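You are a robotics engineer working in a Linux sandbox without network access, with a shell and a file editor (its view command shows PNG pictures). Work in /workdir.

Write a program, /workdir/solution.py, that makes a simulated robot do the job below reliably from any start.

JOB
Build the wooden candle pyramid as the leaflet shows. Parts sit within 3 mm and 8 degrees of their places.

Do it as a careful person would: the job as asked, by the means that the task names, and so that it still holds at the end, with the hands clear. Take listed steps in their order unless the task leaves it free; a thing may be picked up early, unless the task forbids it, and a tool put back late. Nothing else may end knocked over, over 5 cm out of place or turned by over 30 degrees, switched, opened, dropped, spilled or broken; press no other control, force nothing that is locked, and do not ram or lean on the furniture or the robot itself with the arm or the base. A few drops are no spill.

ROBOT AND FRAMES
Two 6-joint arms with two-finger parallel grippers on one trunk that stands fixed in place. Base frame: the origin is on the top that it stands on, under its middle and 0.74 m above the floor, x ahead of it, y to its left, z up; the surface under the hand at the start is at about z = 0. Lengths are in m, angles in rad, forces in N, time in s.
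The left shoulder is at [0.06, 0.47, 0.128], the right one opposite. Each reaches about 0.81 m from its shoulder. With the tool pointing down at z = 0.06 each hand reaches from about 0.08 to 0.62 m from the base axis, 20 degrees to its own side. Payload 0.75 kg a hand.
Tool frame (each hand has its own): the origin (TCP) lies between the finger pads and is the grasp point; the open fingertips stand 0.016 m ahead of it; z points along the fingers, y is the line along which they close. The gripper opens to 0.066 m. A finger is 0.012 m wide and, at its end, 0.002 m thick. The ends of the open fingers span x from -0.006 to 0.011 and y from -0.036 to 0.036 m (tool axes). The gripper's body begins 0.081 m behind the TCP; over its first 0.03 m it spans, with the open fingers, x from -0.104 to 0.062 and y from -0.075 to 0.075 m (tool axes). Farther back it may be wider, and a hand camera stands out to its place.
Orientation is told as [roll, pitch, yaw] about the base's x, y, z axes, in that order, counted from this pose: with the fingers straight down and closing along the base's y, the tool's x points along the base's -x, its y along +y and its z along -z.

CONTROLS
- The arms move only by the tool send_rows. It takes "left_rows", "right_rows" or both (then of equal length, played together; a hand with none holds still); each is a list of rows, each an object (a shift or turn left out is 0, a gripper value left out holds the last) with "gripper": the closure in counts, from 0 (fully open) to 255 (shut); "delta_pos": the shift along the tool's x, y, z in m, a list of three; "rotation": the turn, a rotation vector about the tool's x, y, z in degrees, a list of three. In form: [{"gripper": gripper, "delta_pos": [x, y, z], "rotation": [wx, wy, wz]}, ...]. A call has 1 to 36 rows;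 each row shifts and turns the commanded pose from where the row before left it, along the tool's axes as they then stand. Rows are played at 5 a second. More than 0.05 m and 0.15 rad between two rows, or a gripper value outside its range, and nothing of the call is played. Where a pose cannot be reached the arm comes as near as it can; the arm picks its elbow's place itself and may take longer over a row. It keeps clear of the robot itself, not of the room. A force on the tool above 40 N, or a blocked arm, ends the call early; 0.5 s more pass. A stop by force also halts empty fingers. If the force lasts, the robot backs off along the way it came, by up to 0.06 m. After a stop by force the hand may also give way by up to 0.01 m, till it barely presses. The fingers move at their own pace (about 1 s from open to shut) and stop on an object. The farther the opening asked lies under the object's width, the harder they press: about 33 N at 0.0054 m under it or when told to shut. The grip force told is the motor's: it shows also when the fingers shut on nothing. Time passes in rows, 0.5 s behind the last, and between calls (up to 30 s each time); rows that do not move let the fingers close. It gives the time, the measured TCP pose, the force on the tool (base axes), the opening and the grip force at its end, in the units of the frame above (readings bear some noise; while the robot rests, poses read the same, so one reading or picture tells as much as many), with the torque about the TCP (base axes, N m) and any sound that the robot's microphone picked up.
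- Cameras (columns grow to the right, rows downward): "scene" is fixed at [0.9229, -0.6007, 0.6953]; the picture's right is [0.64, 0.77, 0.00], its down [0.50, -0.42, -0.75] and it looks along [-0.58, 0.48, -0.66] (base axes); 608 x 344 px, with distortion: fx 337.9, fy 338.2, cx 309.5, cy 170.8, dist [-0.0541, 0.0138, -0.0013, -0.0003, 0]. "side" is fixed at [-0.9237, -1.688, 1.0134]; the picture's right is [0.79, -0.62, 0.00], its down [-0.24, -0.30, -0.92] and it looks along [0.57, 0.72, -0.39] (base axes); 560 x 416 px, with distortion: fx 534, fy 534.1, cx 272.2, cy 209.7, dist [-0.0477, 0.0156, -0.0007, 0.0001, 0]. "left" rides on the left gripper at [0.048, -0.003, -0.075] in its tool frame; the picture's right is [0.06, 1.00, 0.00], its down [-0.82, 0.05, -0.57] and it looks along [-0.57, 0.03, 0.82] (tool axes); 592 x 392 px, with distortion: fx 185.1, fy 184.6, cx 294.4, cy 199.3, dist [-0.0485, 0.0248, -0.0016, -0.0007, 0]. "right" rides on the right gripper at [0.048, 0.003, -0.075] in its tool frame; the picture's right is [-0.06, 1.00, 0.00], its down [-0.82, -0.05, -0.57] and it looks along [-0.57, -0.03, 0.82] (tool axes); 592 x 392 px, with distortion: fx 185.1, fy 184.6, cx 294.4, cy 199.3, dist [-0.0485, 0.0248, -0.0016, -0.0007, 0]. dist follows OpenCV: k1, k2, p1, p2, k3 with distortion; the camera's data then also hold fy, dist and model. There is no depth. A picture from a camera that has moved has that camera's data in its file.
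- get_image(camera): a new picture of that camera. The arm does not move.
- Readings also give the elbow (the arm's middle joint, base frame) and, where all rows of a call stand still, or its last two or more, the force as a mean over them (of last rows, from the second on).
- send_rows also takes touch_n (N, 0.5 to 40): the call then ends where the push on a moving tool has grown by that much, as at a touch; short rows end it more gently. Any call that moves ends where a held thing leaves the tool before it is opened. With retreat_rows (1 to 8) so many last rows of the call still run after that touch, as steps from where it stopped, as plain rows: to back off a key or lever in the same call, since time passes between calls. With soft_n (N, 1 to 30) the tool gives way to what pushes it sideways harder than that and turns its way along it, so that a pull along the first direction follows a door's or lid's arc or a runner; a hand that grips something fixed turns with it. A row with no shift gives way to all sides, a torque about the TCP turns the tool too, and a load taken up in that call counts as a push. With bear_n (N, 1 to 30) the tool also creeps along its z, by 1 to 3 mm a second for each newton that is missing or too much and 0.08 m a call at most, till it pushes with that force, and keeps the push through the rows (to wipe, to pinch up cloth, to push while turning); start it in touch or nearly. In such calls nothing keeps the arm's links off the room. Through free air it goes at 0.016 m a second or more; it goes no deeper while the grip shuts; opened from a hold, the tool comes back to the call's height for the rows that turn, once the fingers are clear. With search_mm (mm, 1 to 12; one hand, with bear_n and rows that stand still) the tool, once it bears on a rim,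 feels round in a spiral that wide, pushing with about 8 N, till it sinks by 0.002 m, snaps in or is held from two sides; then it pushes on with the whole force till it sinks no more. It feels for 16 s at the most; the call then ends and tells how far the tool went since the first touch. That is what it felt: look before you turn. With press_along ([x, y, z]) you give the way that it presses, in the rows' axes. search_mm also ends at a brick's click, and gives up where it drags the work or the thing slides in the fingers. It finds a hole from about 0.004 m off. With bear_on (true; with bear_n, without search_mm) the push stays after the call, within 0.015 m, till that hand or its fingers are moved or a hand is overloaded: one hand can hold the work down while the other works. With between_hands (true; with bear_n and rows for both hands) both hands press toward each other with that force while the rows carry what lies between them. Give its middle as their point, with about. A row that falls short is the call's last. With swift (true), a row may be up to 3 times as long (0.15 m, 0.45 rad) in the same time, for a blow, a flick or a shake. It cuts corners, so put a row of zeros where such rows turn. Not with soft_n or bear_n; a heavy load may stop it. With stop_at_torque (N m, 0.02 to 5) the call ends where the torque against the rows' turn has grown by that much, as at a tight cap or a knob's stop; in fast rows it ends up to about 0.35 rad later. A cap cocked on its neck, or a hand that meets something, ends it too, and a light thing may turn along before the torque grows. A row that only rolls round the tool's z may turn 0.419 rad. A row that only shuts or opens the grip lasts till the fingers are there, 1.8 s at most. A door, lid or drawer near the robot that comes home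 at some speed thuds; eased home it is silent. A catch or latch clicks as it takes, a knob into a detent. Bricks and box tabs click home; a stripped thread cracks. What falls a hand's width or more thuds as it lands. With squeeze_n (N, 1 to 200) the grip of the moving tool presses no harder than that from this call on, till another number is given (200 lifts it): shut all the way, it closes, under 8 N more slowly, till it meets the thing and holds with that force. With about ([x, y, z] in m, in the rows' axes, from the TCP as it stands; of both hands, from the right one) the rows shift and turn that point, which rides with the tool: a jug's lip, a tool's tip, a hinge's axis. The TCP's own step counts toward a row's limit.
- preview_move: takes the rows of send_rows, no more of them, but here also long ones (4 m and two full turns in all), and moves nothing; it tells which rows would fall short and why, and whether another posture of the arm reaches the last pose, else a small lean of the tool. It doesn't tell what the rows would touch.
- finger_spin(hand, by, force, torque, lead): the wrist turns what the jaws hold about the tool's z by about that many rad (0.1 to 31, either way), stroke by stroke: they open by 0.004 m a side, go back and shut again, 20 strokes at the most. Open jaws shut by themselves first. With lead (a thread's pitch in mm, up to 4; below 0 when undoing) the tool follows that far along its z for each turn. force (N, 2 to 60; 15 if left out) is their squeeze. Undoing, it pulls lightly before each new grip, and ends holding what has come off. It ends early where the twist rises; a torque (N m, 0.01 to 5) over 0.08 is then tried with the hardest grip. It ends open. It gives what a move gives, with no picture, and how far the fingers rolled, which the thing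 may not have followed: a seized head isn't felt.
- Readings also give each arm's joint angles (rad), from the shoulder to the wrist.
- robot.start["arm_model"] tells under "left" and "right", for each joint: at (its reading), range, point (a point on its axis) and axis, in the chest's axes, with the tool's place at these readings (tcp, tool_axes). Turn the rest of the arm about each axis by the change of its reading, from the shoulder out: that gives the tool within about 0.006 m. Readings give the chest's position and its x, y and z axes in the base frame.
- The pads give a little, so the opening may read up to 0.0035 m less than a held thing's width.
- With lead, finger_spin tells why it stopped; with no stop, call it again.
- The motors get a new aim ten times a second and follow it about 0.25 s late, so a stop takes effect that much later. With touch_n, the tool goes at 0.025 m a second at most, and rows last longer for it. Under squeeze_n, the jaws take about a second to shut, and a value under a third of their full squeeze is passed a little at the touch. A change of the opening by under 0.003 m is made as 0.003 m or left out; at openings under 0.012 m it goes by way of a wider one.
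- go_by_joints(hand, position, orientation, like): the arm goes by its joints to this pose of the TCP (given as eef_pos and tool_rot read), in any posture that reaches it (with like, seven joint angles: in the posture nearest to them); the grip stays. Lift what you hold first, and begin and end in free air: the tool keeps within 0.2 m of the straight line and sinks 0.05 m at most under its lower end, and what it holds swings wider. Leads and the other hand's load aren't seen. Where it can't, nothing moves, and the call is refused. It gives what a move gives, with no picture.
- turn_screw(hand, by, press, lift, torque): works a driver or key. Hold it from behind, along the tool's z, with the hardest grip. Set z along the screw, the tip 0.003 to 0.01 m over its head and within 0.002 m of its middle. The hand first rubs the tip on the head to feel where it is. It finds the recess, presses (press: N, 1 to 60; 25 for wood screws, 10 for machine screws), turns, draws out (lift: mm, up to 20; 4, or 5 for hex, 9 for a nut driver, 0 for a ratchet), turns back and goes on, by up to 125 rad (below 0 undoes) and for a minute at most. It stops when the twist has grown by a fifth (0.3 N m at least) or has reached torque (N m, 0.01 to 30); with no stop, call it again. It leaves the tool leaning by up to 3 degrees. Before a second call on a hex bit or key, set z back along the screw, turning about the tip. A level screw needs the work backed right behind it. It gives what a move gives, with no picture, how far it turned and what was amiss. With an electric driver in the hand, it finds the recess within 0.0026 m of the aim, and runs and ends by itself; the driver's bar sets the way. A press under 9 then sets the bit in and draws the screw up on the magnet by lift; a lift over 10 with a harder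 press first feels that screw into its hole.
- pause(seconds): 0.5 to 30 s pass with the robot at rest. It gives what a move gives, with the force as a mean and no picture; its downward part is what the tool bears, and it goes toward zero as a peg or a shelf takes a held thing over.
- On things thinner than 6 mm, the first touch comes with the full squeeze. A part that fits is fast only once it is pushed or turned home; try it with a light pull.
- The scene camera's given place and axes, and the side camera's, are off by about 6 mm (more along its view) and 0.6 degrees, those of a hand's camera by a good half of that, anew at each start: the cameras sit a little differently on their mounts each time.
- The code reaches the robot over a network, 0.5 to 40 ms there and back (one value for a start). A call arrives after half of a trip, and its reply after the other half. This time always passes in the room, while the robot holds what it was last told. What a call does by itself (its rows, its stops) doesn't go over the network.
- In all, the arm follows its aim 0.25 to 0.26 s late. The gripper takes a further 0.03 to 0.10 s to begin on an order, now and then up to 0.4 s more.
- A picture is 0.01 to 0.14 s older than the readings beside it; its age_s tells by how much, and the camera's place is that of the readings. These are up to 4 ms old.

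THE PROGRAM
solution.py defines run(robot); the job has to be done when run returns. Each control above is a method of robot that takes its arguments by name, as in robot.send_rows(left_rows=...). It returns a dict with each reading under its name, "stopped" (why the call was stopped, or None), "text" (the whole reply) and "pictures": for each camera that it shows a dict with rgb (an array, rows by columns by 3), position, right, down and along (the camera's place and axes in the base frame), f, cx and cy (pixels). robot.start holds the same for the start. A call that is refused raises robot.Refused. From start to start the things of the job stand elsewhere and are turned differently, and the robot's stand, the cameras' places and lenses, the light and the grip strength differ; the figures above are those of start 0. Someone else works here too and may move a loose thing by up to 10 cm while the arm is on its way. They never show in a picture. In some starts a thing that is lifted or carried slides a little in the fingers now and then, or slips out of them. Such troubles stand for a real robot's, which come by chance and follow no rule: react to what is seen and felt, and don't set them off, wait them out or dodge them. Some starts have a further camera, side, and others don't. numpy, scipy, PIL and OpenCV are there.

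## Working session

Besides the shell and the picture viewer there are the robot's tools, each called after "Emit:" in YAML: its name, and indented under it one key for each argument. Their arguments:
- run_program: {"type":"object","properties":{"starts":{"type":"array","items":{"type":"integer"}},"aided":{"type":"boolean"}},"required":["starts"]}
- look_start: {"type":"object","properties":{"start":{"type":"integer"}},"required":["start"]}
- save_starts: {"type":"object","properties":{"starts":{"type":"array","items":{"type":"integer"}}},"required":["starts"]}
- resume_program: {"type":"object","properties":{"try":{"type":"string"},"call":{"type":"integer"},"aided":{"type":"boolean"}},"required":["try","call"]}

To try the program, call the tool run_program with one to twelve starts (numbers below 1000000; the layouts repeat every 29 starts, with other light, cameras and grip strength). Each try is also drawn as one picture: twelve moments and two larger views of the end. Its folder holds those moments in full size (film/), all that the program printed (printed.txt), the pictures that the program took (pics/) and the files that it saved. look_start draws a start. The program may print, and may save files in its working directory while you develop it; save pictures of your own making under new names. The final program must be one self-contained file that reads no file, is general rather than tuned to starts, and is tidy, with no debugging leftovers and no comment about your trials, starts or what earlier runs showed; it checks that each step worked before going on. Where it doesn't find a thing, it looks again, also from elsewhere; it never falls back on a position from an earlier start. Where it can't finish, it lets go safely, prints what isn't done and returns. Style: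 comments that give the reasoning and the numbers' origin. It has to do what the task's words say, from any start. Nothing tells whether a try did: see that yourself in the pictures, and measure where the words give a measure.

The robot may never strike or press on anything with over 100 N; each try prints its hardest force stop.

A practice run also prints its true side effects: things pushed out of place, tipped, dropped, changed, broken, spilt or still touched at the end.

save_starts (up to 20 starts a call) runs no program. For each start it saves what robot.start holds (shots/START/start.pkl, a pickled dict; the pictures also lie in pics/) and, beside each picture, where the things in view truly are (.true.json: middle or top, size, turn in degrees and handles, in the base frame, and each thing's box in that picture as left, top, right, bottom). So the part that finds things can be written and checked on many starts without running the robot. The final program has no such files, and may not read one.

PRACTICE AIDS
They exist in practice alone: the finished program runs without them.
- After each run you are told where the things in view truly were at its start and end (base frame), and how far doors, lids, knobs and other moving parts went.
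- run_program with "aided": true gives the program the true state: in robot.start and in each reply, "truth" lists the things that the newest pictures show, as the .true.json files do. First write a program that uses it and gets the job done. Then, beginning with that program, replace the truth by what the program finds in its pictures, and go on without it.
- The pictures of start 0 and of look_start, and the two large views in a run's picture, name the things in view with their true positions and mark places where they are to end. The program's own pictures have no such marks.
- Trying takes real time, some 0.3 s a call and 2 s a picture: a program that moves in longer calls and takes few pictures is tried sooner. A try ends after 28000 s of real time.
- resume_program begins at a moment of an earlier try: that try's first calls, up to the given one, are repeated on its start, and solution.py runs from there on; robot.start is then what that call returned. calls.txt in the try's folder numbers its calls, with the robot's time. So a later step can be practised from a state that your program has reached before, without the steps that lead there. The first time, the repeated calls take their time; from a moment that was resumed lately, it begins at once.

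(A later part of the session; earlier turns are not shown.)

```bash
cd /workdir; cat src/40_space.py src/45_calibrate.py
```

```text
# ---------------------------------------------------------------------------- keeping clear

def spheres():
    """Spheres (centre, radius) on one finger and on the rest of the hand, finest at the fingertip."""
    finger = FINGERS[1][1].surface
    tip = finger[:, 2] > -12 * MM
    fine, coarse, palm = thinned(finger[tip], 4.5 * MM), thinned(finger[~tip], 13 * MM), thinned(PALM.surface, 26 * MM)
    return (np.vstack([np.c_[fine, np.zeros(len(fine))], np.c_[coarse, np.full(len(coarse), 2 * MM)]]),
            np.c_[palm, np.full(len(palm), 6 * MM)])


FINGER_SPHERES, PALM_SPHERES = spheres()
AMPLE = 30 * MM  # clearances are not told apart beyond this


def hand_spheres(gap):
    finger = FINGER_SPHERES + [0, min(gap, WIDEST) / 2, 0, 0]
    return np.vstack([finger, finger * [1, -1, 1, 1], PALM_SPHERES])


def ease(Q):
    """A cost for postures: it grows toward the joints' limits and is infinite out of reach."""
    margin = np.minimum(Q - LOWEST, HIGHEST - Q)
    return np.nan_to_num((0.1 / (margin + 0.1)).sum(-1) + 0.1 * np.abs(Q[..., 3]) + 0.05 * np.abs(Q[..., 5]), nan=np.inf)


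def least_distance(points, radii, solids, table=True):
    """For each set of spheres (first axis), how near it comes to the solids or the table."""
    best = np.minimum((points[..., 2] - radii).min(1), AMPLE) if table else np.full(len(points), AMPLE)
    low, high = points.min(1) - radii.max() - AMPLE, points.max(1) + radii.max() + AMPLE
    for shape, T in solids:
        box = apply(T, shape.corners)
        sets = np.flatnonzero(((low < box.max(0)) & (high > box.min(0))).all(1) & (best > 0))
        if len(sets):
            P = apply(inv(T), points[sets].reshape(-1, 3)).reshape(len(sets), -1, 3)
            beyond = np.maximum(shape.corners[0] - P, P - shape.corners[-1]).max(2) - radii
            i, j = np.nonzero(beyond < best[sets, None])
            np.minimum.at(best, sets[i], np.maximum(shape.distance(P[i, j]), beyond[i, j] + radii[j]) - radii[j])
    return best


class Field:
    """A distance function as a table over a box (its lowest and highest corner), AMPLE beyond."""

    CELL = 2 * MM

    def __init__(self, distance, low, high):
        self.low = low - AMPLE - self.CELL
        grid = np.stack(np.meshgrid(*map(np.arange, self.low, high + AMPLE + 2 * self.CELL, [self.CELL] * 3), indexing="ij"), -1)
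        self.table = np.array([distance(slab.reshape(-1, 3)).reshape(slab.shape[:2]) for slab in grid], np.float32)

    def __call__(self, P):
        cell = np.clip(((P - self.low) / self.CELL + 0.5).astype(np.int32), 0, np.array(self.table.shape) - 1)
        return self.table[cell[..., 0], cell[..., 1], cell[..., 2]]


PALM_FIELD = Field(PALM.distance, *PALM.corners[[0, -1]])
SHANK_FIELD = Field(lambda P: np.maximum(FINGERS[1][1].distance(P), P[:, 2] + 12 * MM), *FINGERS[1][1].corners[[0, -1]])
SLIM = {SHAPES[kind]: thinned(SHAPES[kind].skin, 7 * MM) for kind in FALLEN}


def slim_distance(H, gap, solids):
    """The parts are slim enough to pass between the spheres, so their points are measured against the hand too."""
    best, middle = np.full(len(H), AMPLE), (H @ shift(z=-0.11))[:, :3, 3]
    for shape, T in solids:
        if shape in SLIM:
            near = np.flatnonzero(np.linalg.norm(middle - apply(T, shape.middle), axis=1) < 0.135 + AMPLE + shape.radius)
            if len(near):
                P = apply(inv(H[near]) @ T, SLIM[shape])
                best[near] = np.minimum(best[near], PALM_FIELD(P).min(1) - MM)
                P[..., 1] = np.abs(P[..., 1]) - min(gap, WIDEST) / 2
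                best[near] = np.minimum(best[near], SHANK_FIELD(P).min(1) - MM)
    return best


class Space:
    """The two arms among the things on the table."""

    def __init__(self, robot):
        self.robot = robot
        self.arms = [Arm(robot, "left"), Arm(robot, "right")]
        self.arms[1].other, self.arms[0].other = self.arms
        self.bodies = []
        self.unseen = []  # solids that stand for whatever has not been looked at yet

    def solids(self, arm, skip=()):
        """What is in the arm's way; skip may name bodies and the other arm."""
        other = arm.other
        return (BARRIERS + self.unseen + ([] if other in skip else other.solids())
                + [(b.shape, b.place) for b in self.bodies if b.holder is not arm and b not in skip and b.holder not in skip])

    @staticmethod
    def room(H, gap, solids, table=True):
        """Clearance of a hand at work, where the fingertips need only a third of what the rest needs."""
        shape = hand_spheres(gap)
        tips = shape[:, 3] == 0
        return np.min([3 * least_distance(apply(H, shape[tips, :3]), shape[tips, 3], solids, table),
                       least_distance(apply(H, shape[~tips, :3]), shape[~tips, 3], solids, table), slim_distance(H, gap, solids)], 0)

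    def clearance(self, arm, Q, gap=None):
        """How near the arm, or what it holds, comes to anything at each of the joint vectors Q."""
        gap = arm.gap if gap is None else gap
        shape, H, solids = hand_spheres(gap), arm.hand(Q), self.solids(arm)
        elbow, wrist, _ = (T[:, None, :3, 3] for T in arm.frames(Q + arm.zeros))
        links = elbow + np.linspace(0, 1, 9)[:, None] * (wrist - elbow)
        best = np.minimum(slim_distance(H, gap, solids), least_distance(
            np.hstack([apply(H, shape[:, :3]), links]), np.r_[shape[:, 3], np.full(links.shape[1], 0.04)], solids))
        if arm.held:  # the barriers are for the hand alone
            skin = SLIM[arm.held.shape]
            best = np.minimum(best, least_distance(apply(H @ arm.held.own, skin), np.zeros(len(skin)), FIXTURES + solids[len(BARRIERS):]))
        return best

    def route(self, arm, goal, gap=None, margin=15 * MM):
        """Joint stops from where the arm is to the goal, or None. The margin allows for the arm's lag; it
        shrinks toward ends that lie closer to something themselves."""
        start = arm.q
        ends = arm.hand(np.array([start, goal]))[:, :3, 3]
        room = self.clearance(arm, np.array([start, goal]), gap)
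        room -= 0.3 * np.abs(room) + 0.5 * MM

        def length(a, b):
            T = arm.tool(np.linspace(a, b, 5))
            steps = change(T[:-1], T[1:])
            return np.linalg.norm(steps[:, :3], axis=1).sum() + 0.12 * np.linalg.norm(steps[:, 3:], axis=1).sum()

        def free(a, b):
            Q = np.linspace(a, b, 2 + int(length(a, b) / 0.012))
            away = np.linalg.norm(arm.hand(Q)[:, None, :3, 3] - ends, axis=2)
            need = np.minimum((room + 0.2 * away).min(1), margin)
            return all((self.clearance(arm, Q[k::4], gap) > need[k::4]).all() for k in (2, 0, 1, 3) if len(Q[k::4]))

        def exits(q):
            """The joints themselves and those reached from them by rising or drawing back, nearest first."""
            H, found = arm.hand(q), [q]
            for far in (0.05, 0.1, 0.16, 0.24):
                inward = unit((arm.shoulder - H[:3, 3]) * [1, 1, 0])
                ways = np.array([UP, -H[:3, 2], unit(UP + inward), inward, *unit(UP + RANDOM.normal(size=(2, 3)))])
                found += [p for p in arm.joints(pose(far * ways) @ H) if np.isfinite(p).all() and free(q, p)]
            return found

        if free(start, goal):
            return [goal]
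        outs, ins = exits(start), exits(goal)
        pairs = sorted(((a, b) for a in outs for b in ins), key=lambda p: length(start, p[0]) + length(*p) + length(p[1], goal))
        ways = [[a, b] for a, b in pairs[1:25]]
        for a, b in pairs[:60:2]:  # by way of a folded posture, high above everything
            middle = (a + b) / 2
            middle[1:3] = RANDOM.uniform([-0.9, 0.9], [-0.1, 1.7])
            ways.append([a, middle, b])
        for way in ways + [[a, np.r_[a[0], -0.8, 1.4, a[3:]], np.r_[b[0], -0.8, 1.4, b[3:]], b] for a, b in pairs[::5]]:
            if all(free(a, b) for a, b in zip(way, way[1:])):
                return [q for q in way if q is not start and q is not goal] + [goal]
        return None

    def travel(self, arm, goal, gap=None):
        """Go to these joints, opening or closing empty fingers to `gap` on the way. False if no way is free."""
        routes = (self.route(arm, goal, None if gap is None else max(gap, arm.gap), margin * MM) for margin in (15, 15, 9))
        stops = next(filter(None, routes), None) if np.isfinite(goal).all() else None
        if stops is None:
            return False
        arm.swing(stops, grip=None if gap is None else counts(gap))
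        return True

    def look(self, arm):
        picture = self.robot.get_image(camera=arm.side)["pictures"][arm.side]
        return View(arm, arm.q, self.bodies, picture)
# ---------------------------------------------------------------------------- calibration

def find_fingers(view):
    """Place a camera on its hand from the open fingers in its picture."""
    arm, tips = view.arm, Body("tips", None)
    tips.holder, tips.own = arm, np.eye(4)
    view.near_screens = []
    loose = spread(arm.eye, 4, 0.4)  # the task's error of a hand's camera
    search([view], tips, loose)
    fit([view], {tips: (np.eye(4), loose)})
    arm.eye = inv(tips.own) @ arm.eye
    arm.calibrate(arm.errors)


class Calibration:
    """Learns both arms' errors from pictures of the base, whose place on the table is learnt with them."""

    # Deviations of an arm's errors, set to give the 2 to 6 degrees and some millimetres that the task tells.
    ARM = np.r_[[0.03] * 6, [0.005] * 3, [0.005] * 3, [0.002] * 3, [0.002] * 3]

    def __init__(self, arms, base):
        self.arms, self.base, self.origin = arms, base, base.own
        self.sizes = np.r_[self.ARM, self.ARM, 0.05, 0.05, 0.5]
        self.x, self.cover = np.zeros(len(self.sizes)), np.eye(len(self.sizes))
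        self.sights = []

    def adopt(self, x):
        errors = x * self.sizes
        for k, arm in enumerate(self.arms):
            arm.calibrate(errors[18 * k:18 * k + 18])
        self.base.own = self.origin @ shift(*errors[36:38]) @ turn(2, errors[38])

    def slopes(self, measure):
        """A measure's value and its slopes by each unknown."""
        values = []
        for nudge in np.vstack([1e-4 * np.eye(len(self.x)), 0 * self.x]):
            self.adopt(self.x + nudge)
            values.append(measure())
        return values[-1], (np.array(values[:-1]) - values[-1]).T / 1e-4

    def misses(self):
        blocks = []
        for arm in self.arms:
            mine = [s for s in self.sights if s[0].arm is arm]
            if mine:
                views, seen, root = zip(*mine)
                miss = change(self.base.own @ np.array(seen), arm.camera(np.array([v.q for v in views])))
                blocks.append(np.einsum("kij,kj->ki", np.array(root), miss))
        return np.vstack(blocks).ravel()

    def solve(self):
        for _ in range(3):
            miss, J = self.slopes(self.misses)
            trust = np.repeat(1 / (1 + (miss.reshape(-1, 6) ** 2).mean(1) / 4), 6)  # a false fit must not drag the rest
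            self.cover = np.linalg.inv(J.T @ (J * trust[:, None]) + np.eye(len(self.x)))
            self.x = self.x - self.cover @ (J.T @ (trust * miss) + self.x)
        self.adopt(self.x)

    def add(self, view):
        """Find the base in this view, within what is still unknown, and learn from it."""
        arm, probe = view.arm, Body("base", self.base.own)
        view.C = arm.camera(view.q)
        _, J = self.slopes(lambda: change(probe.own, view.C @ inv(arm.camera(view.q)) @ self.base.own))
        doubt = np.linalg.cholesky(J @ self.cover @ J.T + np.diag([1e-6] * 3 + [3e-5] * 3))
        turned = np.linalg.norm(doubt[5]) > 0.2
        search([view], probe, doubt * ([[1]] * 5 + [[0.3 if turned else 1]]),
               [probe.own @ turn(2, k * 15 * DEG) for k in (range(-4, 4) if turned else (0, 0))])
        view.C = view.expected = self.base.own @ inv(probe.own) @ view.C
        usual, view.spread = view.spread, spread(shift(z=0.25), 10, 4)
        share, count = fit([view], {self.base: spread(np.eye(4), 0.001, 0.001)})[self.base]
        view.spread = usual
        if share < 0.35 or count < 80:
            return False
        # Edge errors run alike along an outline, and the arm's model itself is good to 0.3 mm and 1.5 mrad.
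        doubt = np.linalg.inv(view.firmness / 3 + np.eye(6)) + np.diag([0.3 * MM] * 3 + [0.0012] * 3) ** 2
        self.sights.append((view, inv(self.base.own) @ view.C, np.linalg.cholesky(np.linalg.inv(doubt)).T))
        self.solve()
        return True
```

```bash
cd /workdir; cat src/46_find.py src/48_survey.py
```

```text
# ---------------------------------------------------------------------------- finding things

class Map:
    """Pictures laid over one another as seen from above, on a grid over a region (x0, x1, y0, y1)."""

    CELL = 2.5 * MM

    def __init__(self, views, region):
        self.views, self.corner = views, np.array(region[::2])
        self.x, self.y = np.meshgrid(np.arange(*region[:2], self.CELL), np.arange(*region[2:], self.CELL), indexing="ij")
        self.sights = {}

    def lay(self, images, masks, z):
        """The mean of the images at height z, near and steep sights counting most."""
        if z not in self.sights:
            self.sights[z] = []
            for view in self.views:
                P = apply(inv(view.C), np.c_[self.x.ravel(), self.y.ravel(), np.full(self.x.size, z)])
                far = np.linalg.norm(P, axis=1)
                cells = np.flatnonzero((far < 0.55) & (P[:, 2] > 0.55 * far))
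                uv = view.project(P[cells])
                good = view.covers(P[cells], uv)
                u, v = np.round(uv[good]).astype(np.int32).T
                self.sights[z].append((cells[good].astype(np.int32), v * int(view.size[0]) + u,
                                       (abs(view.C[2, 3] - z) ** 3 / far[cells[good]] ** 6).astype(np.float16)))
        total, weights = np.zeros(self.x.size, np.float32), np.full(self.x.size, 1.0, np.float32)
        for (cells, pixels, weight), image, mask in zip(self.sights[z], images, masks):
            weight = weight.astype(np.float32) * mask.ravel()[pixels]
            total[cells] += weight * image.ravel()[pixels]
            weights[cells] += weight
        return (total / weights).reshape(self.x.shape)


TABLE = (-0.14, 0.74, -0.74, 0.68)  # holds the green top
PERIOD = dict(base=120, turntable=120, yoke=120, hub=60, rack=180, star=180, rail=360, vane=360, leaflet=360)  # symmetries, degrees


def resting(kind, up, raised=0.0):
    """The pose in which a part lies on the table with this direction of its own pointing up."""
    R = Rotation.align_vectors([UP], [unit(np.array(up, float))])[0].as_matrix()
    middle = R @ SHAPES[kind].middle * (kind == "vane" or up[2] < 1)
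    return pose((-middle[0], -middle[1], raised - (SHAPES[kind].surface @ R[2]).min()), R)


def rests(kind, fallen=False):
    """How a part may be found. Vanes lie on either side, stand in or across the rail, or lean on it."""
    if kind == "vane":
        usual = [resting(kind, up) for up in ((0.16, -0.98, 0.09), (0.18, 0.98, 0), (0.35, 0, 0.94), (-0.2, 0, 0.98))]
        usual.append(resting(kind, UP, 8 * MM))
    else:
        usual = [np.eye(4)]
    return usual + [resting(kind, up) for up in FALLEN.get(kind, ()) if fallen]


def stencil(points):
    """Per layer of 10 mm, the weights that compare a footprint with the 5 mm around it."""
    points = points[points[:, 2] < 55 * MM]
    half = int(np.abs(points[:, :2]).max() / Map.CELL) + 5
    layer = np.zeros((2 * half + 1, 2 * half + 1), np.uint8)
    i, j = np.round(points[:, :2] / Map.CELL).astype(int).T + half
    np.maximum.at(layer, (i, j), 1 + np.clip(points[:, 2] / (10 * MM), 0, 4).astype(np.uint8))
    layer = cv2.morphologyEx(layer, cv2.MORPH_CLOSE, np.ones((3, 3)))
    near, wide = (cv2.dilate(layer, cv2.getStructuringElement(cv2.MORPH_ELLIPSE, (k, k))) for k in (3, 7))
    ring = wide * (near == 0)
    return {(10 * k - 5) * MM: ((layer == k) / np.count_nonzero(layer) - 0.8 * (ring == k) / np.count_nonzero(ring)).astype(np.float32)
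            for k in np.unique(layer[layer > 0]).tolist()}


class Finder:
    """Finds things in a set of views: by colour and footprint in the map, then by their edges in the best views."""

    SURE = 1.12  # search score plus share of edges found: over 1.2 on the right thing, under 1 on others

    def __init__(self, views, region, known):
        self.views, self.map, self.known = views, Map(views, region), []
        self.masks = [view.open_to([]) for view in views]
        green = self.map.lay((view.likeness("table") for view in views), self.masks, 0.0) > 0.6
        cells = np.argwhere(cv2.morphologyEx(green.astype(np.uint8), cv2.MORPH_OPEN, np.ones((9, 9))))
        top = np.zeros(green.shape, np.uint8)
        if len(cells):
            cv2.fillConvexPoly(top, np.round(cv2.boxPoints(cv2.minAreaRect(cells[:, ::-1].astype(np.float32)))).astype(np.int32), 1)
        self.on_table = cv2.erode(top, np.ones((9, 9))) > 0
        for body in known:
            self.accept(body)

    def accept(self, body):
        """Count a body as explained. The rail stays in the pictures, since vanes lie on it."""
        self.known.append(body)
        if body.kind != "rail":
            self.masks = [mask * view.open_to([body], hands=False) for mask, view in zip(self.masks, self.views)]

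    def peaks(self, kind, rests, count):
        """The poses at which the part's footprint suits the map best."""
        layers, shape = {}, SHAPES[kind]
        images = [view.likeness(COLOURS[kind]).astype(np.float16) for view in self.views]
        step = min(15, np.degrees(8 * MM / shape.radius))
        poses = [turn(2, a * DEG) @ rest for rest in rests
                 for a in ((-4, 0, 4) if kind == "leaflet" else np.arange(0, 360 if lean(rest) > 0.05 else PERIOD.get(kind, 1), step))]
        best, which = np.full(self.map.x.shape, -1.0, np.float32), np.zeros(self.map.x.shape, int)
        for k, T in enumerate(poses):
            score = 0
            for z, weights in stencil(apply(T, shape.surface)).items():
                if z not in layers:
                    layers[z] = self.map.lay(images, self.masks, z)
                score = score + cv2.filter2D(layers[z], -1, weights, borderType=cv2.BORDER_CONSTANT)
            which[score > best], best = k, np.maximum(best, score)
        best[~self.on_table] = -1
        while count and best.max() > 0.1:
            at, count = np.unravel_index(best.argmax(), best.shape), count - 1
            yield shift(self.map.x[at], self.map.y[at]) @ poses[which[at]]
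            best[np.hypot(self.map.x - self.map.x[at], self.map.y - self.map.y[at]) < max(0.02, 0.6 * shape.radius)] = -1

    def colour_at(self, colour, points):
        """How well the pictures suit a colour at these points, summed over all that show them."""
        total = 0.0
        for view in self.views:
            P = apply(inv(view.C), points)
            uv = view.project(P)
            total += (view.covers(P, uv) * likeness(colour, view.sample(view.image, uv[None]))).sum()
        return total

    def plausible(self, body):
        """Whether a body rests on the table or on something known, and is inside of neither."""
        skin = apply(body.own, body.shape.skin)
        touching = np.max([(b.shape.distance(apply(inv(b.place), skin)) < 1.5 * MM).mean() for b in self.known] + [0])
        return touching < 0.3 and -4 * MM < skin[:, 2].min() < (np.inf if touching else 5 * MM)

    def best_views(self, body, count=5):
        """The views that show most of the body, nearest first."""
        worth = []
        for view, mask in zip(self.views, self.masks):
            P = apply(view.seen(body), body.shape.skin[::1 + len(body.shape.skin) // 40])
            uv = view.project(P)
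            worth.append((view.covers(P, uv) * view.sample(mask, uv[None])[0]).mean() ** 2 / np.linalg.norm(P.mean(0)))
        return [self.views[k] for k in np.argsort(worth)[::-1][:count] if worth[k] > 0.3]

    def verify(self, kind, seeds):
        """Fit a part from the best of these poses. Returns how well it suits the pictures, and the body."""
        body = Body(kind, seeds[0])
        views = self.best_views(body)
        if not views:
            return 0.0, body
        for view in views:
            view.bodies, view.C = self.known, view.expected
        search(views, body, looseness(body, 5, 8), seeds, 300)
        score = search(views, body, looseness(body, 2, 4), count=300)[0][0]
        return score + fit(views, {body: looseness(body, 3, 5)})[body][0], body

    def seeds(self, kind, T):
        """T and the poses that have much the same footprint."""
        middle = pose(SHAPES[kind].middle)
        if kind == "vane":
            centre = T @ middle
            level = pose(centre[:3, 3] * [1, 1, 0]) @ turn(2, heading(T))
            return [T] + [level @ turn(2, way - heading(rest)) @ rest for rest in rests(kind) for way in (0, np.pi)]
        if lean(T) > 1:
            return [T, T @ middle @ turn(0, np.pi) @ inv(middle)]
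        steps = {"rail": 180, "rack": 180, "base": 15, "turntable": 15, "hub": 15, "star": 30}.get(kind)
        return [T @ middle @ turn(2, a * DEG) @ inv(middle) for a in range(0, PERIOD[kind], steps)] if steps else [T]

    def find(self, kind, count=1, fallen=False):
        """Up to `count` parts of a kind that are not known yet."""
        found = []
        for T in self.peaks(kind, rests(kind, fallen), 2 * count + 6) if count else ():
            score, body = self.verify(kind, self.seeds(kind, T))
            note('find', kind, score, body.place[:3, 3])
            if score > self.SURE and self.plausible(body):
                self.accept(body)
                found.append(body)
                if len(found) == count:
                    break
        return found


def looseness(body, mm, degrees):
    """The spread of a body on the table: one that stands can only slide and turn."""
    if body.kind == "vane" or lean(body.own) > 0.1:
        return upright_spread(body.own, mm, degrees, body.shape.middle)
    degrees = min(degrees, np.degrees(2 * mm * MM / body.shape.radius))
    return upright_spread(body.own, (mm, mm, 0.5), (0.3, 0.3, degrees if body.kind in PERIOD else 0.01))


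SEEN = 0.25  # share of its edges found: 0.35 to 0.75 on a thing that is there, about 0.1 on one that isn't


def play(body, scale=1.0):
    """How far a body may be from where it is thought to be: in the fingers, in its seat, or on the table."""
    if body.holder:
        return spread(inv(body.own) @ PAD, (1.2, 0.25, 1.2), (0.7, 2, 0.7)) * scale
    yaw = min(4, np.degrees(3 * MM / body.shape.radius)) if body.kind in PERIOD else 0.01
    if body.parent:
        tilt = 0.4 if body.kind in ("turntable", "yoke") else 1
        return spread(np.eye(4), 0.4, (tilt, tilt, yaw if body.kind != "vane" else 1)) * scale
    if body.kind == "vane" or lean(body.own) > 0.1:
        return upright_spread(body.own, 2, 2, body.shape.middle) * scale
    return upright_spread(body.own, (2, 2, 1.5), (0.5, 0.5, yaw)) * scale


class Memory:
    """Keeps the poses of some bodies and cameras, to go back to them."""

    def __init__(self, bodies, views):
        self.bodies, self.views = {body: body.own for body in bodies}, {view: view.C for view in views}

    def restore(self):
        for body, own in self.bodies.items():
            body.own = own
        for view, C in self.views.items():
            view.C = C


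def refit(views, free, body, afresh=True):
    """Like fit, but one body, which may have slid, is also sought more widely if asked or if it shows badly."""
    start, found = body.own, fit(views, free)
    if afresh or found[body][0] < SEEN + 0.1:
        near, body.own = Memory(free, views), start
        search(views, body, play(body, 3.5))
        again = fit(views, free)
        if again[body][0] > found[body][0] + 0.05:
            return again
        near.restore()
    return found


# ---------------------------------------------------------------------------- the first look round

# Until the table has been seen, the hands stay above a slab that holds the tallest part (the spindle, 150 mm)
# and clear of a wedge that holds the leaflet on its stand.
UNSEEN = Shape(hulls=[prism(rectangle(-200, 800, -800, 800), 0, 160),
                      [(x, y, z) for y in (-420, 420) for x, z in ((410, 0), (800, 0), (555, 270), (800, 270))]])
PARTS = dict(turntable=1, yoke=1, hub=1, tree=1, bell=1, vane=6, snowman=1)  # those that lie loose, easiest first


def overhead(arm, degrees, out, tilt, z=0.23):
    """Joints for a hand above the table: its bearing and distance from the shoulder and its outward tilt."""
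    return arm.joints(pose(arm.shoulder * [1, 1, 0]) @ turn(2, arm.sign * degrees * DEG) @ shift(out, 0, z)
                      @ turn(1, -tilt * DEG) @ FINGERS_DOWN)


def aimed(centre, distance, elevation, count):
    """Random camera poses that show a point in the part of the picture that the fingers leave free."""
    return (pose(centre) @ turn(2, RANDOM.uniform(-np.pi, np.pi, count)) @ turn(1, (90 + RANDOM.uniform(*elevation, count)) * DEG)
            @ turn(2, RANDOM.normal(np.pi / 2, 0.5, count)) @ shift(z=-RANDOM.uniform(*distance, count))
            @ turn(0, -RANDOM.uniform(0.0, 0.45, count)))


def drum(centre, radius, top):
    """A solid that stands for a part of the table not known at present (radius in mm)."""
    return Shape([solid((radius, 0), (radius, top / MM))]), pose(centre * [1, 1, 0])


class Survey(Space):
    """Gets to know the arms and the table."""

    base = None

    def rest(self, arm):
        """Fold the arm away, above its own side, with the base in sight if that can be."""
        stops = [overhead(arm, degrees, 0.24, 0, 0.26) for degrees in (-20, 15, -55)]
        if self.base:
            eye = np.array([0.22, 0.42 * arm.sign, 0.37])
            x, y, z = self.base.place[:3, 3] - eye
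            camera = pose(eye) @ turn(2, np.arctan2(y, x)) @ turn(1, np.arctan2(np.hypot(x, y), z) - 0.35) @ turn(2, np.pi / 2)
            stops.insert(0, arm.joints(camera @ inv(arm.eye)))
        for q in filter(lambda q: np.isfinite(q).all(), stops):
            if np.abs(q - arm.q).max() < 0.05 or self.clearance(arm, q[None])[0] > 10 * MM and self.travel(arm, q):
                arm.local = np.eye(4)
                if not arm.held and arm.gap < 0.05:
                    arm.grip(WIDEST)  # out of the camera's way
                return
        raise Trouble(f"the {arm.side} arm finds no way back")

    def tour(self, arm, stops):
        """Pictures from those of the stops that can be reached, nearest next."""
        stops = [q for q in stops if np.isfinite(q).all() and self.clearance(arm, q[None])[0] > 10 * MM]
        views = []
        while stops:
            if self.travel(arm, stops.pop(int(np.argmin([np.abs(q - arm.q).max() for q in stops])))):
                views.append(self.look(arm))
        return views

    def sweeps(self, offset=0):
        """Each arm looks down on its side of the table, in two arcs round its foot."""
        views = []
        for arm in self.arms:
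            if not arm.held:
                self.rest(arm.other)
                views += self.tour(arm, [overhead(arm, degrees + offset, 0.24, -10) for degrees in (-108, -72, -36, 0, 36)]
                                   + [overhead(arm, degrees + offset, 0.41, 18) for degrees in (-82, -58, -34, -10, 14)])
                self.rest(arm)
        return views

    def around(self, arm, centre, count, distance=(0.22, 0.34), elevation=(35, 88)):
        """Pictures of a place from postures that differ as much as they can."""
        Q = arm.joints(aimed(centre, distance, elevation, 3000) @ inv(arm.eye))
        Q = Q[(Q[:, 4] > 0.4) & (np.abs(Q[:, 5]) < 2.2) & (np.abs(Q[:, 3]) < 1.6)][:400]
        Q = Q[self.clearance(arm, Q) > 12 * MM]
        stops = list(Q[:1])
        while 0 < len(stops) < count:
            stops.append(Q[np.min([np.linalg.norm((Q - q) * [2, 2, 2, 1, 1, 0.7], axis=1) for q in stops], 0).argmax()])
        return self.tour(arm, stops)

    def survey(self):
        self.unseen = [(UNSEEN, np.eye(4))]
        for arm in self.arms:
            find_fingers(View(arm, arm.q, [], self.robot.start["pictures"][arm.side]))
            arm.sync()
        for arm in self.arms:
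            self.rest(arm)
        views = self.sweeps()
        place = next(Finder(views, TABLE, []).peaks("base", rests("base"), 1), None)
        if place is None:
            raise Trouble("the base is not to be seen")
        self.base = Body("base", place)
        self.bodies.append(self.base)
        calibration = Calibration(self.arms, self.base)
        for arm in self.arms:
            close = self.around(arm, self.base.place[:3, 3], 8)
            if sum(calibration.add(view) for view in close) < 4:
                raise Trouble(f"the {arm.side} camera can't make out the base")
            views += close
            self.rest(arm)
        for view in views:
            view.C = view.expected = view.arm.camera(view.q)
        # What is missed may have been moved between the pictures, so each new round uses its own alone.
        for offset in (12, -12, 6, -6):
            if self.take_stock(views):
                self.unseen = []
                return
            views = self.sweeps(offset)
        raise Trouble("not all parts are to be found")

    def all(self, kind):
        return [body for body in self.bodies if body.kind == kind]

    def take_stock(self, views):
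        """Find what is not known yet. True if nothing is missing then."""
        finder, complete = Finder(views, TABLE, self.bodies), True
        for kind, count in dict(leaflet=1, rack=1, rail=1, holder=1, **PARTS).items():
            for body in finder.find(kind, count - len(self.all(kind))):
                self.bodies += [body] + self.contents(finder, body)
            complete &= len(self.all(kind)) == count
        return complete

    def contents(self, finder, stand):
        """The parts that stand in the rack (pillars in one row, candles in the other) or in the star's holder."""
        found = []
        if stand.kind == "rack":
            rows = [[shift(x * MM, y * MM, 8 * MM) for y in (-60, 0, 60)] for x in (30, -30)]
            red = [finder.colour_at("red", (stand.place @ row @ shift(z=35 * MM))[:, :3, 3]) for row in rows]
            note("rows", *red)
            found = [Body(kind, T, stand) for kind, row in zip(("pillar", "candle"), rows[::1 if red[1] > red[0] else -1]) for T in row]
        elif stand.kind == "holder":
            found = [finder.verify("star", finder.seeds("star", stand.place @ shift(z=4.3 * MM)))[1]]
            found[0].attach(parent=stand)
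        for body in found:
            finder.accept(body)
        return found

    def audit(self, views, reach, bodies=None):
        """See that the things within reach of these views are still where they were."""
        near = [b for b in bodies or self.bodies if not (b.holder or b.excused or b.kind == "leaflet")
                and min(np.linalg.norm(apply(view.seen(b), b.shape.middle)) for view in views) < reach] if views else []
        if near:
            memory = Memory(near, views)
            found = fit(views, {body: play(body) for body in near})
            note("audit", " ".join("%s %.2f/%d" % (b.kind[:3], s, n) for b, (s, n) in found.items() if n > 10))
            memory.restore()
            for body, (share, count) in found.items():
                if share < SEEN - 0.05 and count > 25:
                    raise Lost(body)

    def confirm(self, views, body):
        """Whether a body is where it is thought to be. A wheel may have turned there, with all that is on it."""
        riders = [b for b in self.bodies if b.parent is body and b.seated]
        free = {body: play(body, 2), **{b: play(b, 0.1) for b in riders}}
        start, results = Memory(free, views), []
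        for degrees in range(-180, 180, 6) if body.seated and body.kind in ("turntable", "hub") else [0]:
            body.own = body.own @ turn(2, degrees * DEG)
            found = fit(views, free)
            shares, counts_ = np.array(list(found.values())).T
            results.append((shares @ counts_ / max(counts_.sum(), 1) - 1e-4 * abs(degrees), found[body], body.own))
            start.restore()
        _, (share, count), own = max(results, key=lambda result: result[0])
        note("confirm", body, share, count)
        if share > SEEN + 0.08 and count > 20:
            body.own = own
            return True
        return False
```

```bash
cd /workdir; cat src/50_grasp.py src/55_take.py
```

```text
# ---------------------------------------------------------------------------- choosing grasps

PAD = shift(3.5 * MM, 0, 11 * MM)  # the middle of a pad in the fingers' frame; its tip is 6.5 mm on and 10 mm wide
BEARINGS = turn(2, np.arange(0, 360, 15) * DEG)
OPEN, LET_GO = 11 * MM, 8 * MM  # how much wider than a part the fingers are before they take it, and after
TILTS, ANY_TILT = range(-30, 61, 10), range(-70, 131, 10)
# Where round parts are held: their width there, the height above which the fingertips stay (mm), and a cost.
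# A part may slide by some millimetres on the way, so the shallow hold on the hub's collar comes last.
ROUND = dict(turntable=[(8.1, 105, 0), (8.1, 128, 0)], tree=[(23.6, 9, 0)], snowman=[(23.2, 12, 0)], bell=[(18.9, 20, 0)],
             pillar=[(15.8, 66, 0), (15.8, 92, 0)], candle=[(13.4, 38, 0), (13.4, 48, 0.1)], hub=[(16, 39.3, 2.5)])
BOTH_WAYS = turn(2, np.array([0, np.pi]))


def pinches(frames, floor, tilts):
    """A part's poses in fingers that close along the frames' y, tilted by these degrees with the camera on the
    lower side. The cost prefers 25 degrees, from where the camera sees under the part."""
    frames = np.reshape(frames, (-1, 4, 4))
    t = np.repeat(np.array(tilts) * DEG, len(frames))
    height = shift(z=floor * MM + 6.5 * MM * np.cos(t) + 5 * MM * np.abs(np.sin(t)))
    return PAD @ turn(1, t) @ inv(np.tile(frames, (len(tilts), 1, 1)) @ height @ FINGERS_DOWN), 0.012 * np.abs(t / DEG - 25)


def flat_pinches(places):
    """A part's poses in fingers that close along the z of these frames, from all sides."""
    G = PAD @ inv((np.reshape(places, (-1, 1, 4, 4)) @ BEARINGS @ turn(0, np.pi / 2)).reshape(-1, 1, 4, 4) @ BOTH_WAYS)
    return G.reshape(-1, 4, 4), np.zeros(G.size // 16)


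def grasps(kind, fallen=False):
    """All grasps of a part: its poses in the fingers, its widths there, their costs, and which serve to put it in."""
    sets = []

    def add(pinched, width, extra=0.0, final=True, shallower=0.0):
        G, cost = pinched
        sets.append((shift(z=shallower * MM) @ G, np.full(len(G), width * MM), cost + extra, np.full(len(G), final)))

    for width, floor, extra in ROUND.get(kind, ()):
        add(pinches(BEARINGS, floor, ANY_TILT if fallen else TILTS), width, extra)
        if fallen and kind != "hub":  # close to the table, only the pads' ends get at it
            add(pinches(BEARINGS, floor, ANY_TILT), width, extra + 0.3, shallower=3.5)
    if kind == "hub":
        # Its disc leaves the open fingers 2 mm a side. Well tilted, they slide past it and can't lift it by chance.
        add(pinches(BEARINGS, 18.5, (40, 50, 60)), 62, -1.2)
        if fallen:
            add(pinches(BEARINGS, 18.5, range(70, 291, 15)), 62, final=False)
            add(pinches(BEARINGS @ turn(0, np.pi), -14, ANY_TILT), 18, final=False)
            add(flat_pinches(BEARINGS[::2] @ shift(24 * MM, 0, 27 * MM)), 22, final=False)
    elif kind == "yoke":
        for out, extra in ((30, 0), (39, 0.3)):  # nearer its middle, its weight turns it less in the fingers
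            arms = turn(2, np.arange(3) * 120 * DEG)[:, None] @ shift(out * MM) @ BOTH_WAYS
            add(pinches(arms, 1.8, TILTS), 21.8, extra)
        if fallen:
            add(pinches(arms @ shift(20 * MM) @ turn(0, np.pi), -11, TILTS), 21.8, final=False)
    elif kind == "star":
        add(pinches(BOTH_WAYS, 23, TILTS), 6.6)
        if fallen:
            add(pinches(BEARINGS[::6], 2, range(70, 111, 10)), 7.4, final=False, shallower=4.3)
    elif kind == "vane":
        for floor, extra in ((1.8, 0), (3.6, 0.4)):
            add(pinches(shift(9 * MM) @ BOTH_WAYS, floor, TILTS), 7.7, extra)
        # One that lies is taken by its blade, or else by its bar or peg, and has to change hands.
        for out, shallower, extra in ((52, 0, 0.3), (52, 8, 0.9), (64, 0, 0), (64, 8, 0.3), (74, 4, 0.3), (74, 14, 1.0)):
            add(flat_pinches(shift(out * MM, 0, 8.1 * MM) @ turn(0, 28.5 * DEG)), 2.6, extra, False, shallower)
        for frame, width in ((shift(17 * MM, 0, 7 * MM), 14), (shift(z=-9 * MM) @ turn(1, np.pi / 2), 10),
                             (shift(14 * MM, 0, 7 * MM) @ turn(0, np.pi / 2), 7.7)):
            for shallower in (0, 3, 5):
                add(flat_pinches(frame), width, 1.5 + 0.2 * shallower, False, shallower)
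    return [np.concatenate(column) for column in zip(*sets)]


class Seat:
    """Where a part goes: its possible poses on a parent, and the heights above them (mm) at which it has to
    find a hole or a pin."""

    def __init__(self, parent, poses, *mouths):
        self.parent, self.poses, self.mouths = parent, np.reshape(poses, (-1, 4, 4)), np.array(mouths) * MM
        self.depth = self.mouths[0]


class Planner(Survey):
    def costs(self, arm, H, gap, lift, solids, carried=None):
        """The cost of working at each hand pose H, infinite where it can't be done. The hand must also get
        45 mm back along its fingers, and up by `lift`, where it need not clear what it carries."""
        flat = H.reshape(-1, 4, 4)
        _, first, back = np.unique(np.round(flat[:, :3].reshape(-1, 12) + 1e-4, 3), axis=0, return_index=True, return_inverse=True)
        flat = flat[first]
        Q = arm.joints(np.array([flat @ shift(z=-d * MM) for d in (0, 12, 26, 45)] + [shift(z=lift * s) @ flat for s in (0.5, 1)]))
        cost, room = ease(Q).max(0), np.full(len(flat), AMPLE)
        for k, joints in enumerate(Q):
            alive = np.isfinite(cost) & (room > 2 * MM)
            if alive.any():
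                near = solids + ([(carried.shape, carried.place)] if carried and k < 4 else [])
                room[alive] = np.minimum(room[alive], self.room(arm.hand(joints[alive]), gap, near))
        for failure in arm.failures:
            cost += 1.5 * np.exp(-((change(failure, flat) / ([0.05] * 3 + [0.5] * 3)) ** 2).sum(1))
        return np.where(room > 2 * MM, cost + 6 * MM / np.maximum(room, MM), np.inf)[back.ravel()].reshape(H.shape[:-2])

    def pick_costs(self, arm, body, G, widths):
        solids, cost = self.solids(arm, (body, arm.other)), np.full(len(G), np.inf)
        for width in np.unique(widths):
            some = widths == width
            cost[some] = self.costs(arm, body.place @ inv(G[some]), width + OPEN, 40 * MM, solids, body)
        return cost

    def seat_costs(self, arm, body, seat, G, width):
        """For each grasp and each pose of the seat."""
        H = seat.parent.place @ seat.poses @ inv(G)[:, None]
        return self.costs(arm, H, width + LET_GO, seat.depth + 20 * MM, self.solids(arm, (body, arm.other)))

    def onward(self, arm, body, seat, limit):
        """All grasps of the part, their widths, and the costs of putting it in with each, up to a limit."""
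        G, widths, cost, final = grasps(body.kind, lean(body.place) > 0.5 and not body.holder)
        there = np.full(len(G), np.inf)
        for width in np.unique(widths[final]):
            some = final & (widths == width)
            there[some] = self.seat_costs(arm, body, seat, G[some], width).min(1)
        return G, widths, np.where(there < limit, cost + there, np.inf)

    def any_grasp(self, body):
        """A way to get hold of a part where no square grasp will do, as (arm, pose in the fingers, width), or None.
        The fingers come at it askew, and it turns as they shut."""
        G, widths, cost, _ = grasps(body.kind, lean(body.place) > 0.5)
        for degrees in (0.1, 5, 10, 16):
            some = RANDOM.integers(len(G), size=5000)
            skew = RANDOM.uniform(-1.7, 1.7, (len(some), 6)) * [1.5 * MM, 0.7 * MM, 0.4 * MM, degrees * DEG, 5 * DEG, degrees * DEG / 2]
            skewed = PAD @ motion(skew) @ inv(PAD) @ G[some]
            total = np.array([self.pick_costs(arm, body, skewed, widths[some]) for arm in self.arms]) + cost[some] + 3 * np.abs(skew[:, 3])
            if np.isfinite(total).sum() > 5 or np.isfinite(total).any() and degrees > 10:
                side, k = np.unravel_index(total.argmin(), total.shape)
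                return self.arms[side], skewed[k], widths[some[k]]
        return None

    def choose(self, body, seat, limit=np.inf):
        """The best way to pick a part for a seat, as (arm, pose in the fingers, width), or None. It changes
        hands on the way only if it must."""
        G, widths, own, _ = grasps(body.kind, lean(body.place) > 0.5)
        picks = {arm: self.pick_costs(arm, body, G, widths) for arm in self.arms}
        onward = {arm: self.onward(arm, body, seat, limit) for arm in self.arms}
        for direct in (True, False):
            ways = sorted((cost, k, arm.side) for arm in self.arms if direct or np.isfinite(onward[arm.other][2]).any()
                          for k, cost in enumerate(picks[arm] + (onward[arm][2] if direct else own)) if np.isfinite(cost))
            for _, k, side in ways[:12] + ways[12::1 + len(ways) // 25]:
                arm = self.arms[side == "right"]
                if direct or self.meetings(arm, body, G[k], widths[k], onward[arm.other]):
                    return arm, G[k], widths[k]
        return None

    def meetings(self, giver, body, held, width, onward):
        """Where a part, held like this, can pass to the other hand: (the giver's joints, the taker's grasp, its width)."""
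        taker, (G, widths, cost) = giver.other, onward
        fit = np.flatnonzero(np.isfinite(cost))
        if not len(fit):
            return []
        # In the part's frame: the taker has to get in past the giver's fingers, and these out past the taker's.
        solids = [(shape, inv(held) @ shift(z=-back * MM) @ shift(y=s * min(width + LET_GO, WIDEST) / 2))
                  for s, shape in FINGERS + [(0, PALM)] for back in (0, 20, 45)]
        room = np.zeros(len(fit))
        for same in np.unique(widths[fit]):
            some = widths[fit] == same
            room[some] = np.min([self.room(inv(G[fit[some]]) @ shift(z=-back * MM), same + OPEN, solids, False) for back in (0, 20, 45)], 0)
        cost = cost[fit] + np.where(room > 4 * MM, 12 * MM / np.maximum(room, MM), np.inf)
        fit, cost = (x[np.argsort(cost)[:min(24, np.isfinite(cost).sum())]] for x in (fit, cost))
        if not len(fit):
            return []
        n = 4000
        spot = RANDOM.uniform([0.1, -0.3, 0.1], [0.5, 0.3, 0.36], (n, 3))
        bearing = np.arctan2(*(spot - giver.shoulder).T[1::-1]) + RANDOM.normal(0, 0.6, n)
        H = pose(spot) @ turn(2, bearing) @ turn(1, -RANDOM.uniform(0, 1.3, n)) @ FINGERS_DOWN @ turn(2, RANDOM.uniform(-2.5, 2.5, n))
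        own = np.maximum(ease(giver.joints(H)), ease(giver.joints(H @ shift(z=-45 * MM))))
        H, own = H[np.isfinite(own)], own[np.isfinite(own)]
        T = (H @ held)[:, None] @ inv(G[fit])
        # A part that drops here should fall on the bare table, and not far.
        over = np.min([np.hypot(*(H[:, :2, 3] - apply(b.place, b.shape.middle[None])[0, :2]).T) - b.shape.radius
                       for b in self.bodies if b is not body and b.kind not in ("leaflet", "rail")], 0)
        total = (cost + np.maximum(ease(taker.joints(T)), ease(taker.joints(T @ shift(z=-45 * MM))))
                 + (own + 2 * H[:, 2, 3] + 8 * np.clip(0.05 - over, 0, 0.1))[:, None])
        found, solids = [], self.solids(giver, (body, taker))
        for i, k in zip(*np.unravel_index(np.argsort(total, None)[:300], total.shape)):
            if np.isfinite(total[i, k]) and len(found) < 3 and all(
                    self.room(P @ shift(z=-np.array([0, 45 * MM])), 0.04, solids).min() > 20 * MM for P in (H[i], T[i, k])):
                if least_distance(apply(H[i] @ held, body.shape.skin)[None], np.zeros(len(body.shape.skin)), solids)[0] > 25 * MM:
                    found.append((giver.joints(H[i]), G[fit[k]], widths[fit[k]]))
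        return found

    def sharpness(self, view, bodies, centre, reach):
        """How well a view would pin down each body's place (a 3 x 3 matrix), by its edges near the centre."""
        result = []
        for body, (points, _, normal, _, weight) in zip(bodies, view.edges(bodies)):
            P = apply(view.seen(body), points)
            g = normal * view.f / P[:, 2:]
            g = np.c_[g, -(g * P[:, :2]).sum(1) / P[:, 2]] @ view.C[:3, :3].T
            near = np.exp(-((apply(view.C, P) - centre) ** 2).sum(1) / reach ** 2)
            result.append(g.T @ (g * (weight * near)[:, None]) + np.eye(3) / (3 * MM) ** 2)
        return np.array(result)

    def go_and_see(self, arm, bodies, centre, reach, distance, partner=None, near=None):
        """Take the arm to where its view of the bodies adds most to the partner view's, preferring joints close
        to `near`. False if there is no such place."""
        other = arm.other
        known = self.sharpness(partner, bodies, centre, reach) if partner else 0
        Q = arm.joints(aimed(centre, distance, (12, 80), 4000) @ inv(arm.eye))
        effort = 0.1 * ease(Q) + 0.06 * np.abs(Q - (arm.q if near is None else near)).max(1)
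        some = np.flatnonzero(np.isfinite(effort))[:260]
        some = some[self.clearance(arm, Q[some]) > 16 * MM][:50]
        cost = [np.log(np.trace(np.linalg.inv(known + self.sharpness(View(arm, q, self.bodies), bodies, centre, reach)),
                                axis1=1, axis2=2).sum()) / 2 for q in Q[some]] + effort[some]
        return any(self.travel(arm, Q[k]) for k in some[np.argsort(cost)[:5]])


# ---------------------------------------------------------------------------- taking a part

class Hands(Planner):
    def track(self, views, body):
        """Find a body, and what it stands in, afresh in views of one arm. That arm's own errors end up in
        their poses, where they do no harm to a grasp close by."""
        for view in views:
            view.spread = spread(shift(z=0.12), 0.25, 0.08)
        root = body.chain[-1]
        before = root.own
        search(views, root, play(root, 2.0 if len(views) == 1 else 1.0))
        share, count = fit(views, {link: play(link) for link in body.chain})[body]
        note("track", body, len(views), share, count, change(before, root.own) * 1e3)
        if share < SEEN and count > 8:
            root.own = before
            raise Lost(body)

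    def take(self, arm, body, G, width, aloft=False):
        """Close the fingers on a body with the grasp G, after two looks from different sides."""
        def target(back=0.0):
            return body.place @ inv(G) @ shift(z=-back)

        arm.local, wide = np.eye(4), width + OPEN
        arm.failures.append(target())  # until it has worked
        centre, ready = (target() @ PAD)[:3, 3], arm.joints(target(45 * MM))
        if arm.gap < 0.05:
            arm.grip(WIDEST)
        if not aloft and body.chain[-1] is not self.base:
            # Whatever has been moved may stand anywhere within 0.1 m, so the first look is from above all of it.
            self.unseen = [drum(centre, 130, apply(body.place, body.shape.corners)[:, 2].max())]
        try:
            seen = self.go_and_see(arm, [body], centre, 50 * MM, (0.11, 0.24), View(arm, ready, self.bodies), ready)
        finally:
            self.unseen = []
        views = [self.look(arm)] if seen else []
        if views:
            self.track(views, body)
            self.audit(views, 0.3)
        if not self.travel(arm, arm.joints(target(45 * MM)), wide):
            raise Trouble(f"no way to the {body.kind}")
        arm.sync()
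        arm.glide(target(26 * MM))
        views.append(self.look(arm))
        self.track(views, body)
        try:
            arm.settle(target(12 * MM), 1.5 * MM)
            arm.settle(target(), step=4 * MM)
            note("at grasp", change(arm.hand(), target()) * 1e3)
            arm.grip(0)
            note("shut", arm.gap * 1e3, width * 1e3)
            if not max(width - PAD_GIVE, EMPTY) < arm.gap < width + 2.5 * MM:
                raise Trouble(f"the fingers missed the {body.kind}")
        except Trouble:
            self.release(arm, wide)
            raise
        # The pads centre the part and square it to themselves; along them it stays as it was met.
        body.attach(holder=arm)
        square, widths, _, _ = grasps(body.kind, True)
        slips = change(PAD, body.own @ inv(square[widths == width]) @ PAD)
        k = np.linalg.norm(slips * [10, 10, 10, 1, 1, 1], axis=1).argmin()
        slip, G = slips[k] * [1, 0, 1, 0, 1, 0], square[widths == width][k]
        body.own, body.seated, arm.width = PAD @ motion(slip) @ inv(PAD) @ G, False, width
        arm.failures.pop()

    def release(self, arm, gap):
        """Open the fingers and draw them back along themselves, as far as the arm can."""
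        arm.grip(gap)
        H = arm.hand() @ shift(z=-np.array([45, 30, 15]) * MM)
        for back in H[np.isfinite(arm.joints(H)).all(1)][:1]:
            arm.glide(back, 6 * MM)

    def check_grip(self, arm):
        """Look at the part in the fingers, which may have let it slide."""
        body = arm.held
        before = body.own
        share, count = refit([self.look(arm)], {body: play(body, 1.5)}, body)[body]
        note("grip", body, share, count, change(PAD, body.own @ inv(before) @ PAD) * 1e3)
        if share < SEEN:
            body.own = before

    def pick(self, body, arm, G, width):
        note("pick", body, arm.side, lean(G @ FINGERS_DOWN) / DEG, (inv(G) @ PAD)[:3, 3] * 1e3, width * 1e3)
        self.rest(arm.other)
        self.take(arm, body, G, width)
        arm.glide(shift(z=18 * MM) @ arm.hand(), 4 * MM)
        arm.glide(shift(z=22 * MM) @ arm.hand())
        self.check_grip(arm)

    def hand_over(self, body, seat):
        """Pass a part to the other hand, so that it suits the seat. False if there is no way."""
        giver, taker = body.holder, body.holder.other
        self.rest(taker)
        meetings = self.meetings(giver, body, body.own, giver.width, self.onward(taker, body, seat, np.inf))
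        meeting = next((m for m in meetings if self.travel(giver, m[0])), None)
        if meeting is None:
            return False
        note("meet", giver.hand()[:3, 3], lean(meeting[1] @ FINGERS_DOWN) / DEG)
        self.check_grip(giver)
        body.attach()
        try:
            self.take(taker, body, *meeting[1:], aloft=True)
        finally:
            if not body.holder and giver.gap > EMPTY:
                body.attach(holder=giver)
        self.release(giver, giver.width + LET_GO)
        self.rest(giver)
        self.check_grip(taker)
        return True

    def put_down(self, arm):
        """Set what the arm holds down on the bare table, upright if it can stand and the arm can do that."""
        body, count = arm.held, 600
        note("down!", body)
        self.rest(arm.other)
        arm.local, solids = np.eye(4), self.solids(arm, (body, arm.other))
        for rest in rests(body.kind)[:2] * (body.kind != "star") + [resting(body.kind, up) for up in FALLEN[body.kind]]:
            spots = RANDOM.uniform((0.1, -0.3), (0.42, 0.3), (count, 2))
            T = shift(*spots.T, 0.5 * MM) @ turn(2, RANDOM.uniform(-np.pi, np.pi, count)) @ rest
            H, skin = T @ inv(body.own), SLIM[body.shape]
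            cost = self.costs(arm, H, arm.width + LET_GO, 40 * MM, solids)
            cost[least_distance(apply(T, skin), np.full(len(skin), 25 * MM), solids, False) < 4 * MM] = np.inf
            for k in np.argsort(cost)[:min(4, np.isfinite(cost).sum())]:
                if self.travel(arm, arm.joints(shift(z=40 * MM) @ H[k])):
                    arm.sync()
                    arm.settle(H[k], MM, 4 * MM)
                    body.attach()
                    return self.release(arm, arm.width + LET_GO)
        raise Trouble(f"there is no place to put the {body.kind} down")

    def turn_wheel(self, wheel, angle):
        """Turn the turntable by its spindle, or the hub by one of its vanes. False if no hand can."""
        handles = [body for body in self.all("vane") if body.parent is wheel] or [wheel]
        start, ways = wheel.own, []
        for arm, handle in ((arm, handle) for arm in self.arms if not arm.held for handle in handles):
            G, widths, cost, final = grasps(handle.kind)
            along = []
            for share in np.linspace(0, 1, 5):
                wheel.own = start @ turn(2, share * angle)
                along.append(self.pick_costs(arm, handle, G[final], widths[final]))
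            total = cost[final] + np.max(along, 0)
            ways.append((total.min(), arm, handle, G[final][total.argmin()], widths[final][total.argmin()]))
        wheel.own = start
        cost, arm, handle, G, width = min(ways, key=lambda way: way[0])
        if np.isinf(cost):
            return False
        note("turn", wheel, angle / DEG, arm.side, cost)
        self.rest(arm.other)
        parent = handle.parent
        self.take(arm, handle, G, width)
        handle.attach(parent=parent)
        handle.seated, axis, H = True, wheel.place, arm.hand()
        try:
            arc = arm.joints(axis @ turn(2, np.linspace(0, angle, 3 + int(abs(angle) / (3 * DEG))))[1:] @ inv(axis) @ H)
            arm.follow(arc[np.isfinite(arc).all(1).cumprod() > 0])
            arm.glide(arm.hand())
        finally:
            wheel.own = wheel.own @ turn(2, heading(inv(axis) @ arm.hand() @ inv(H) @ axis))
            self.release(arm, width + LET_GO)
        self.track([self.look(arm)], handle)
        return True
```

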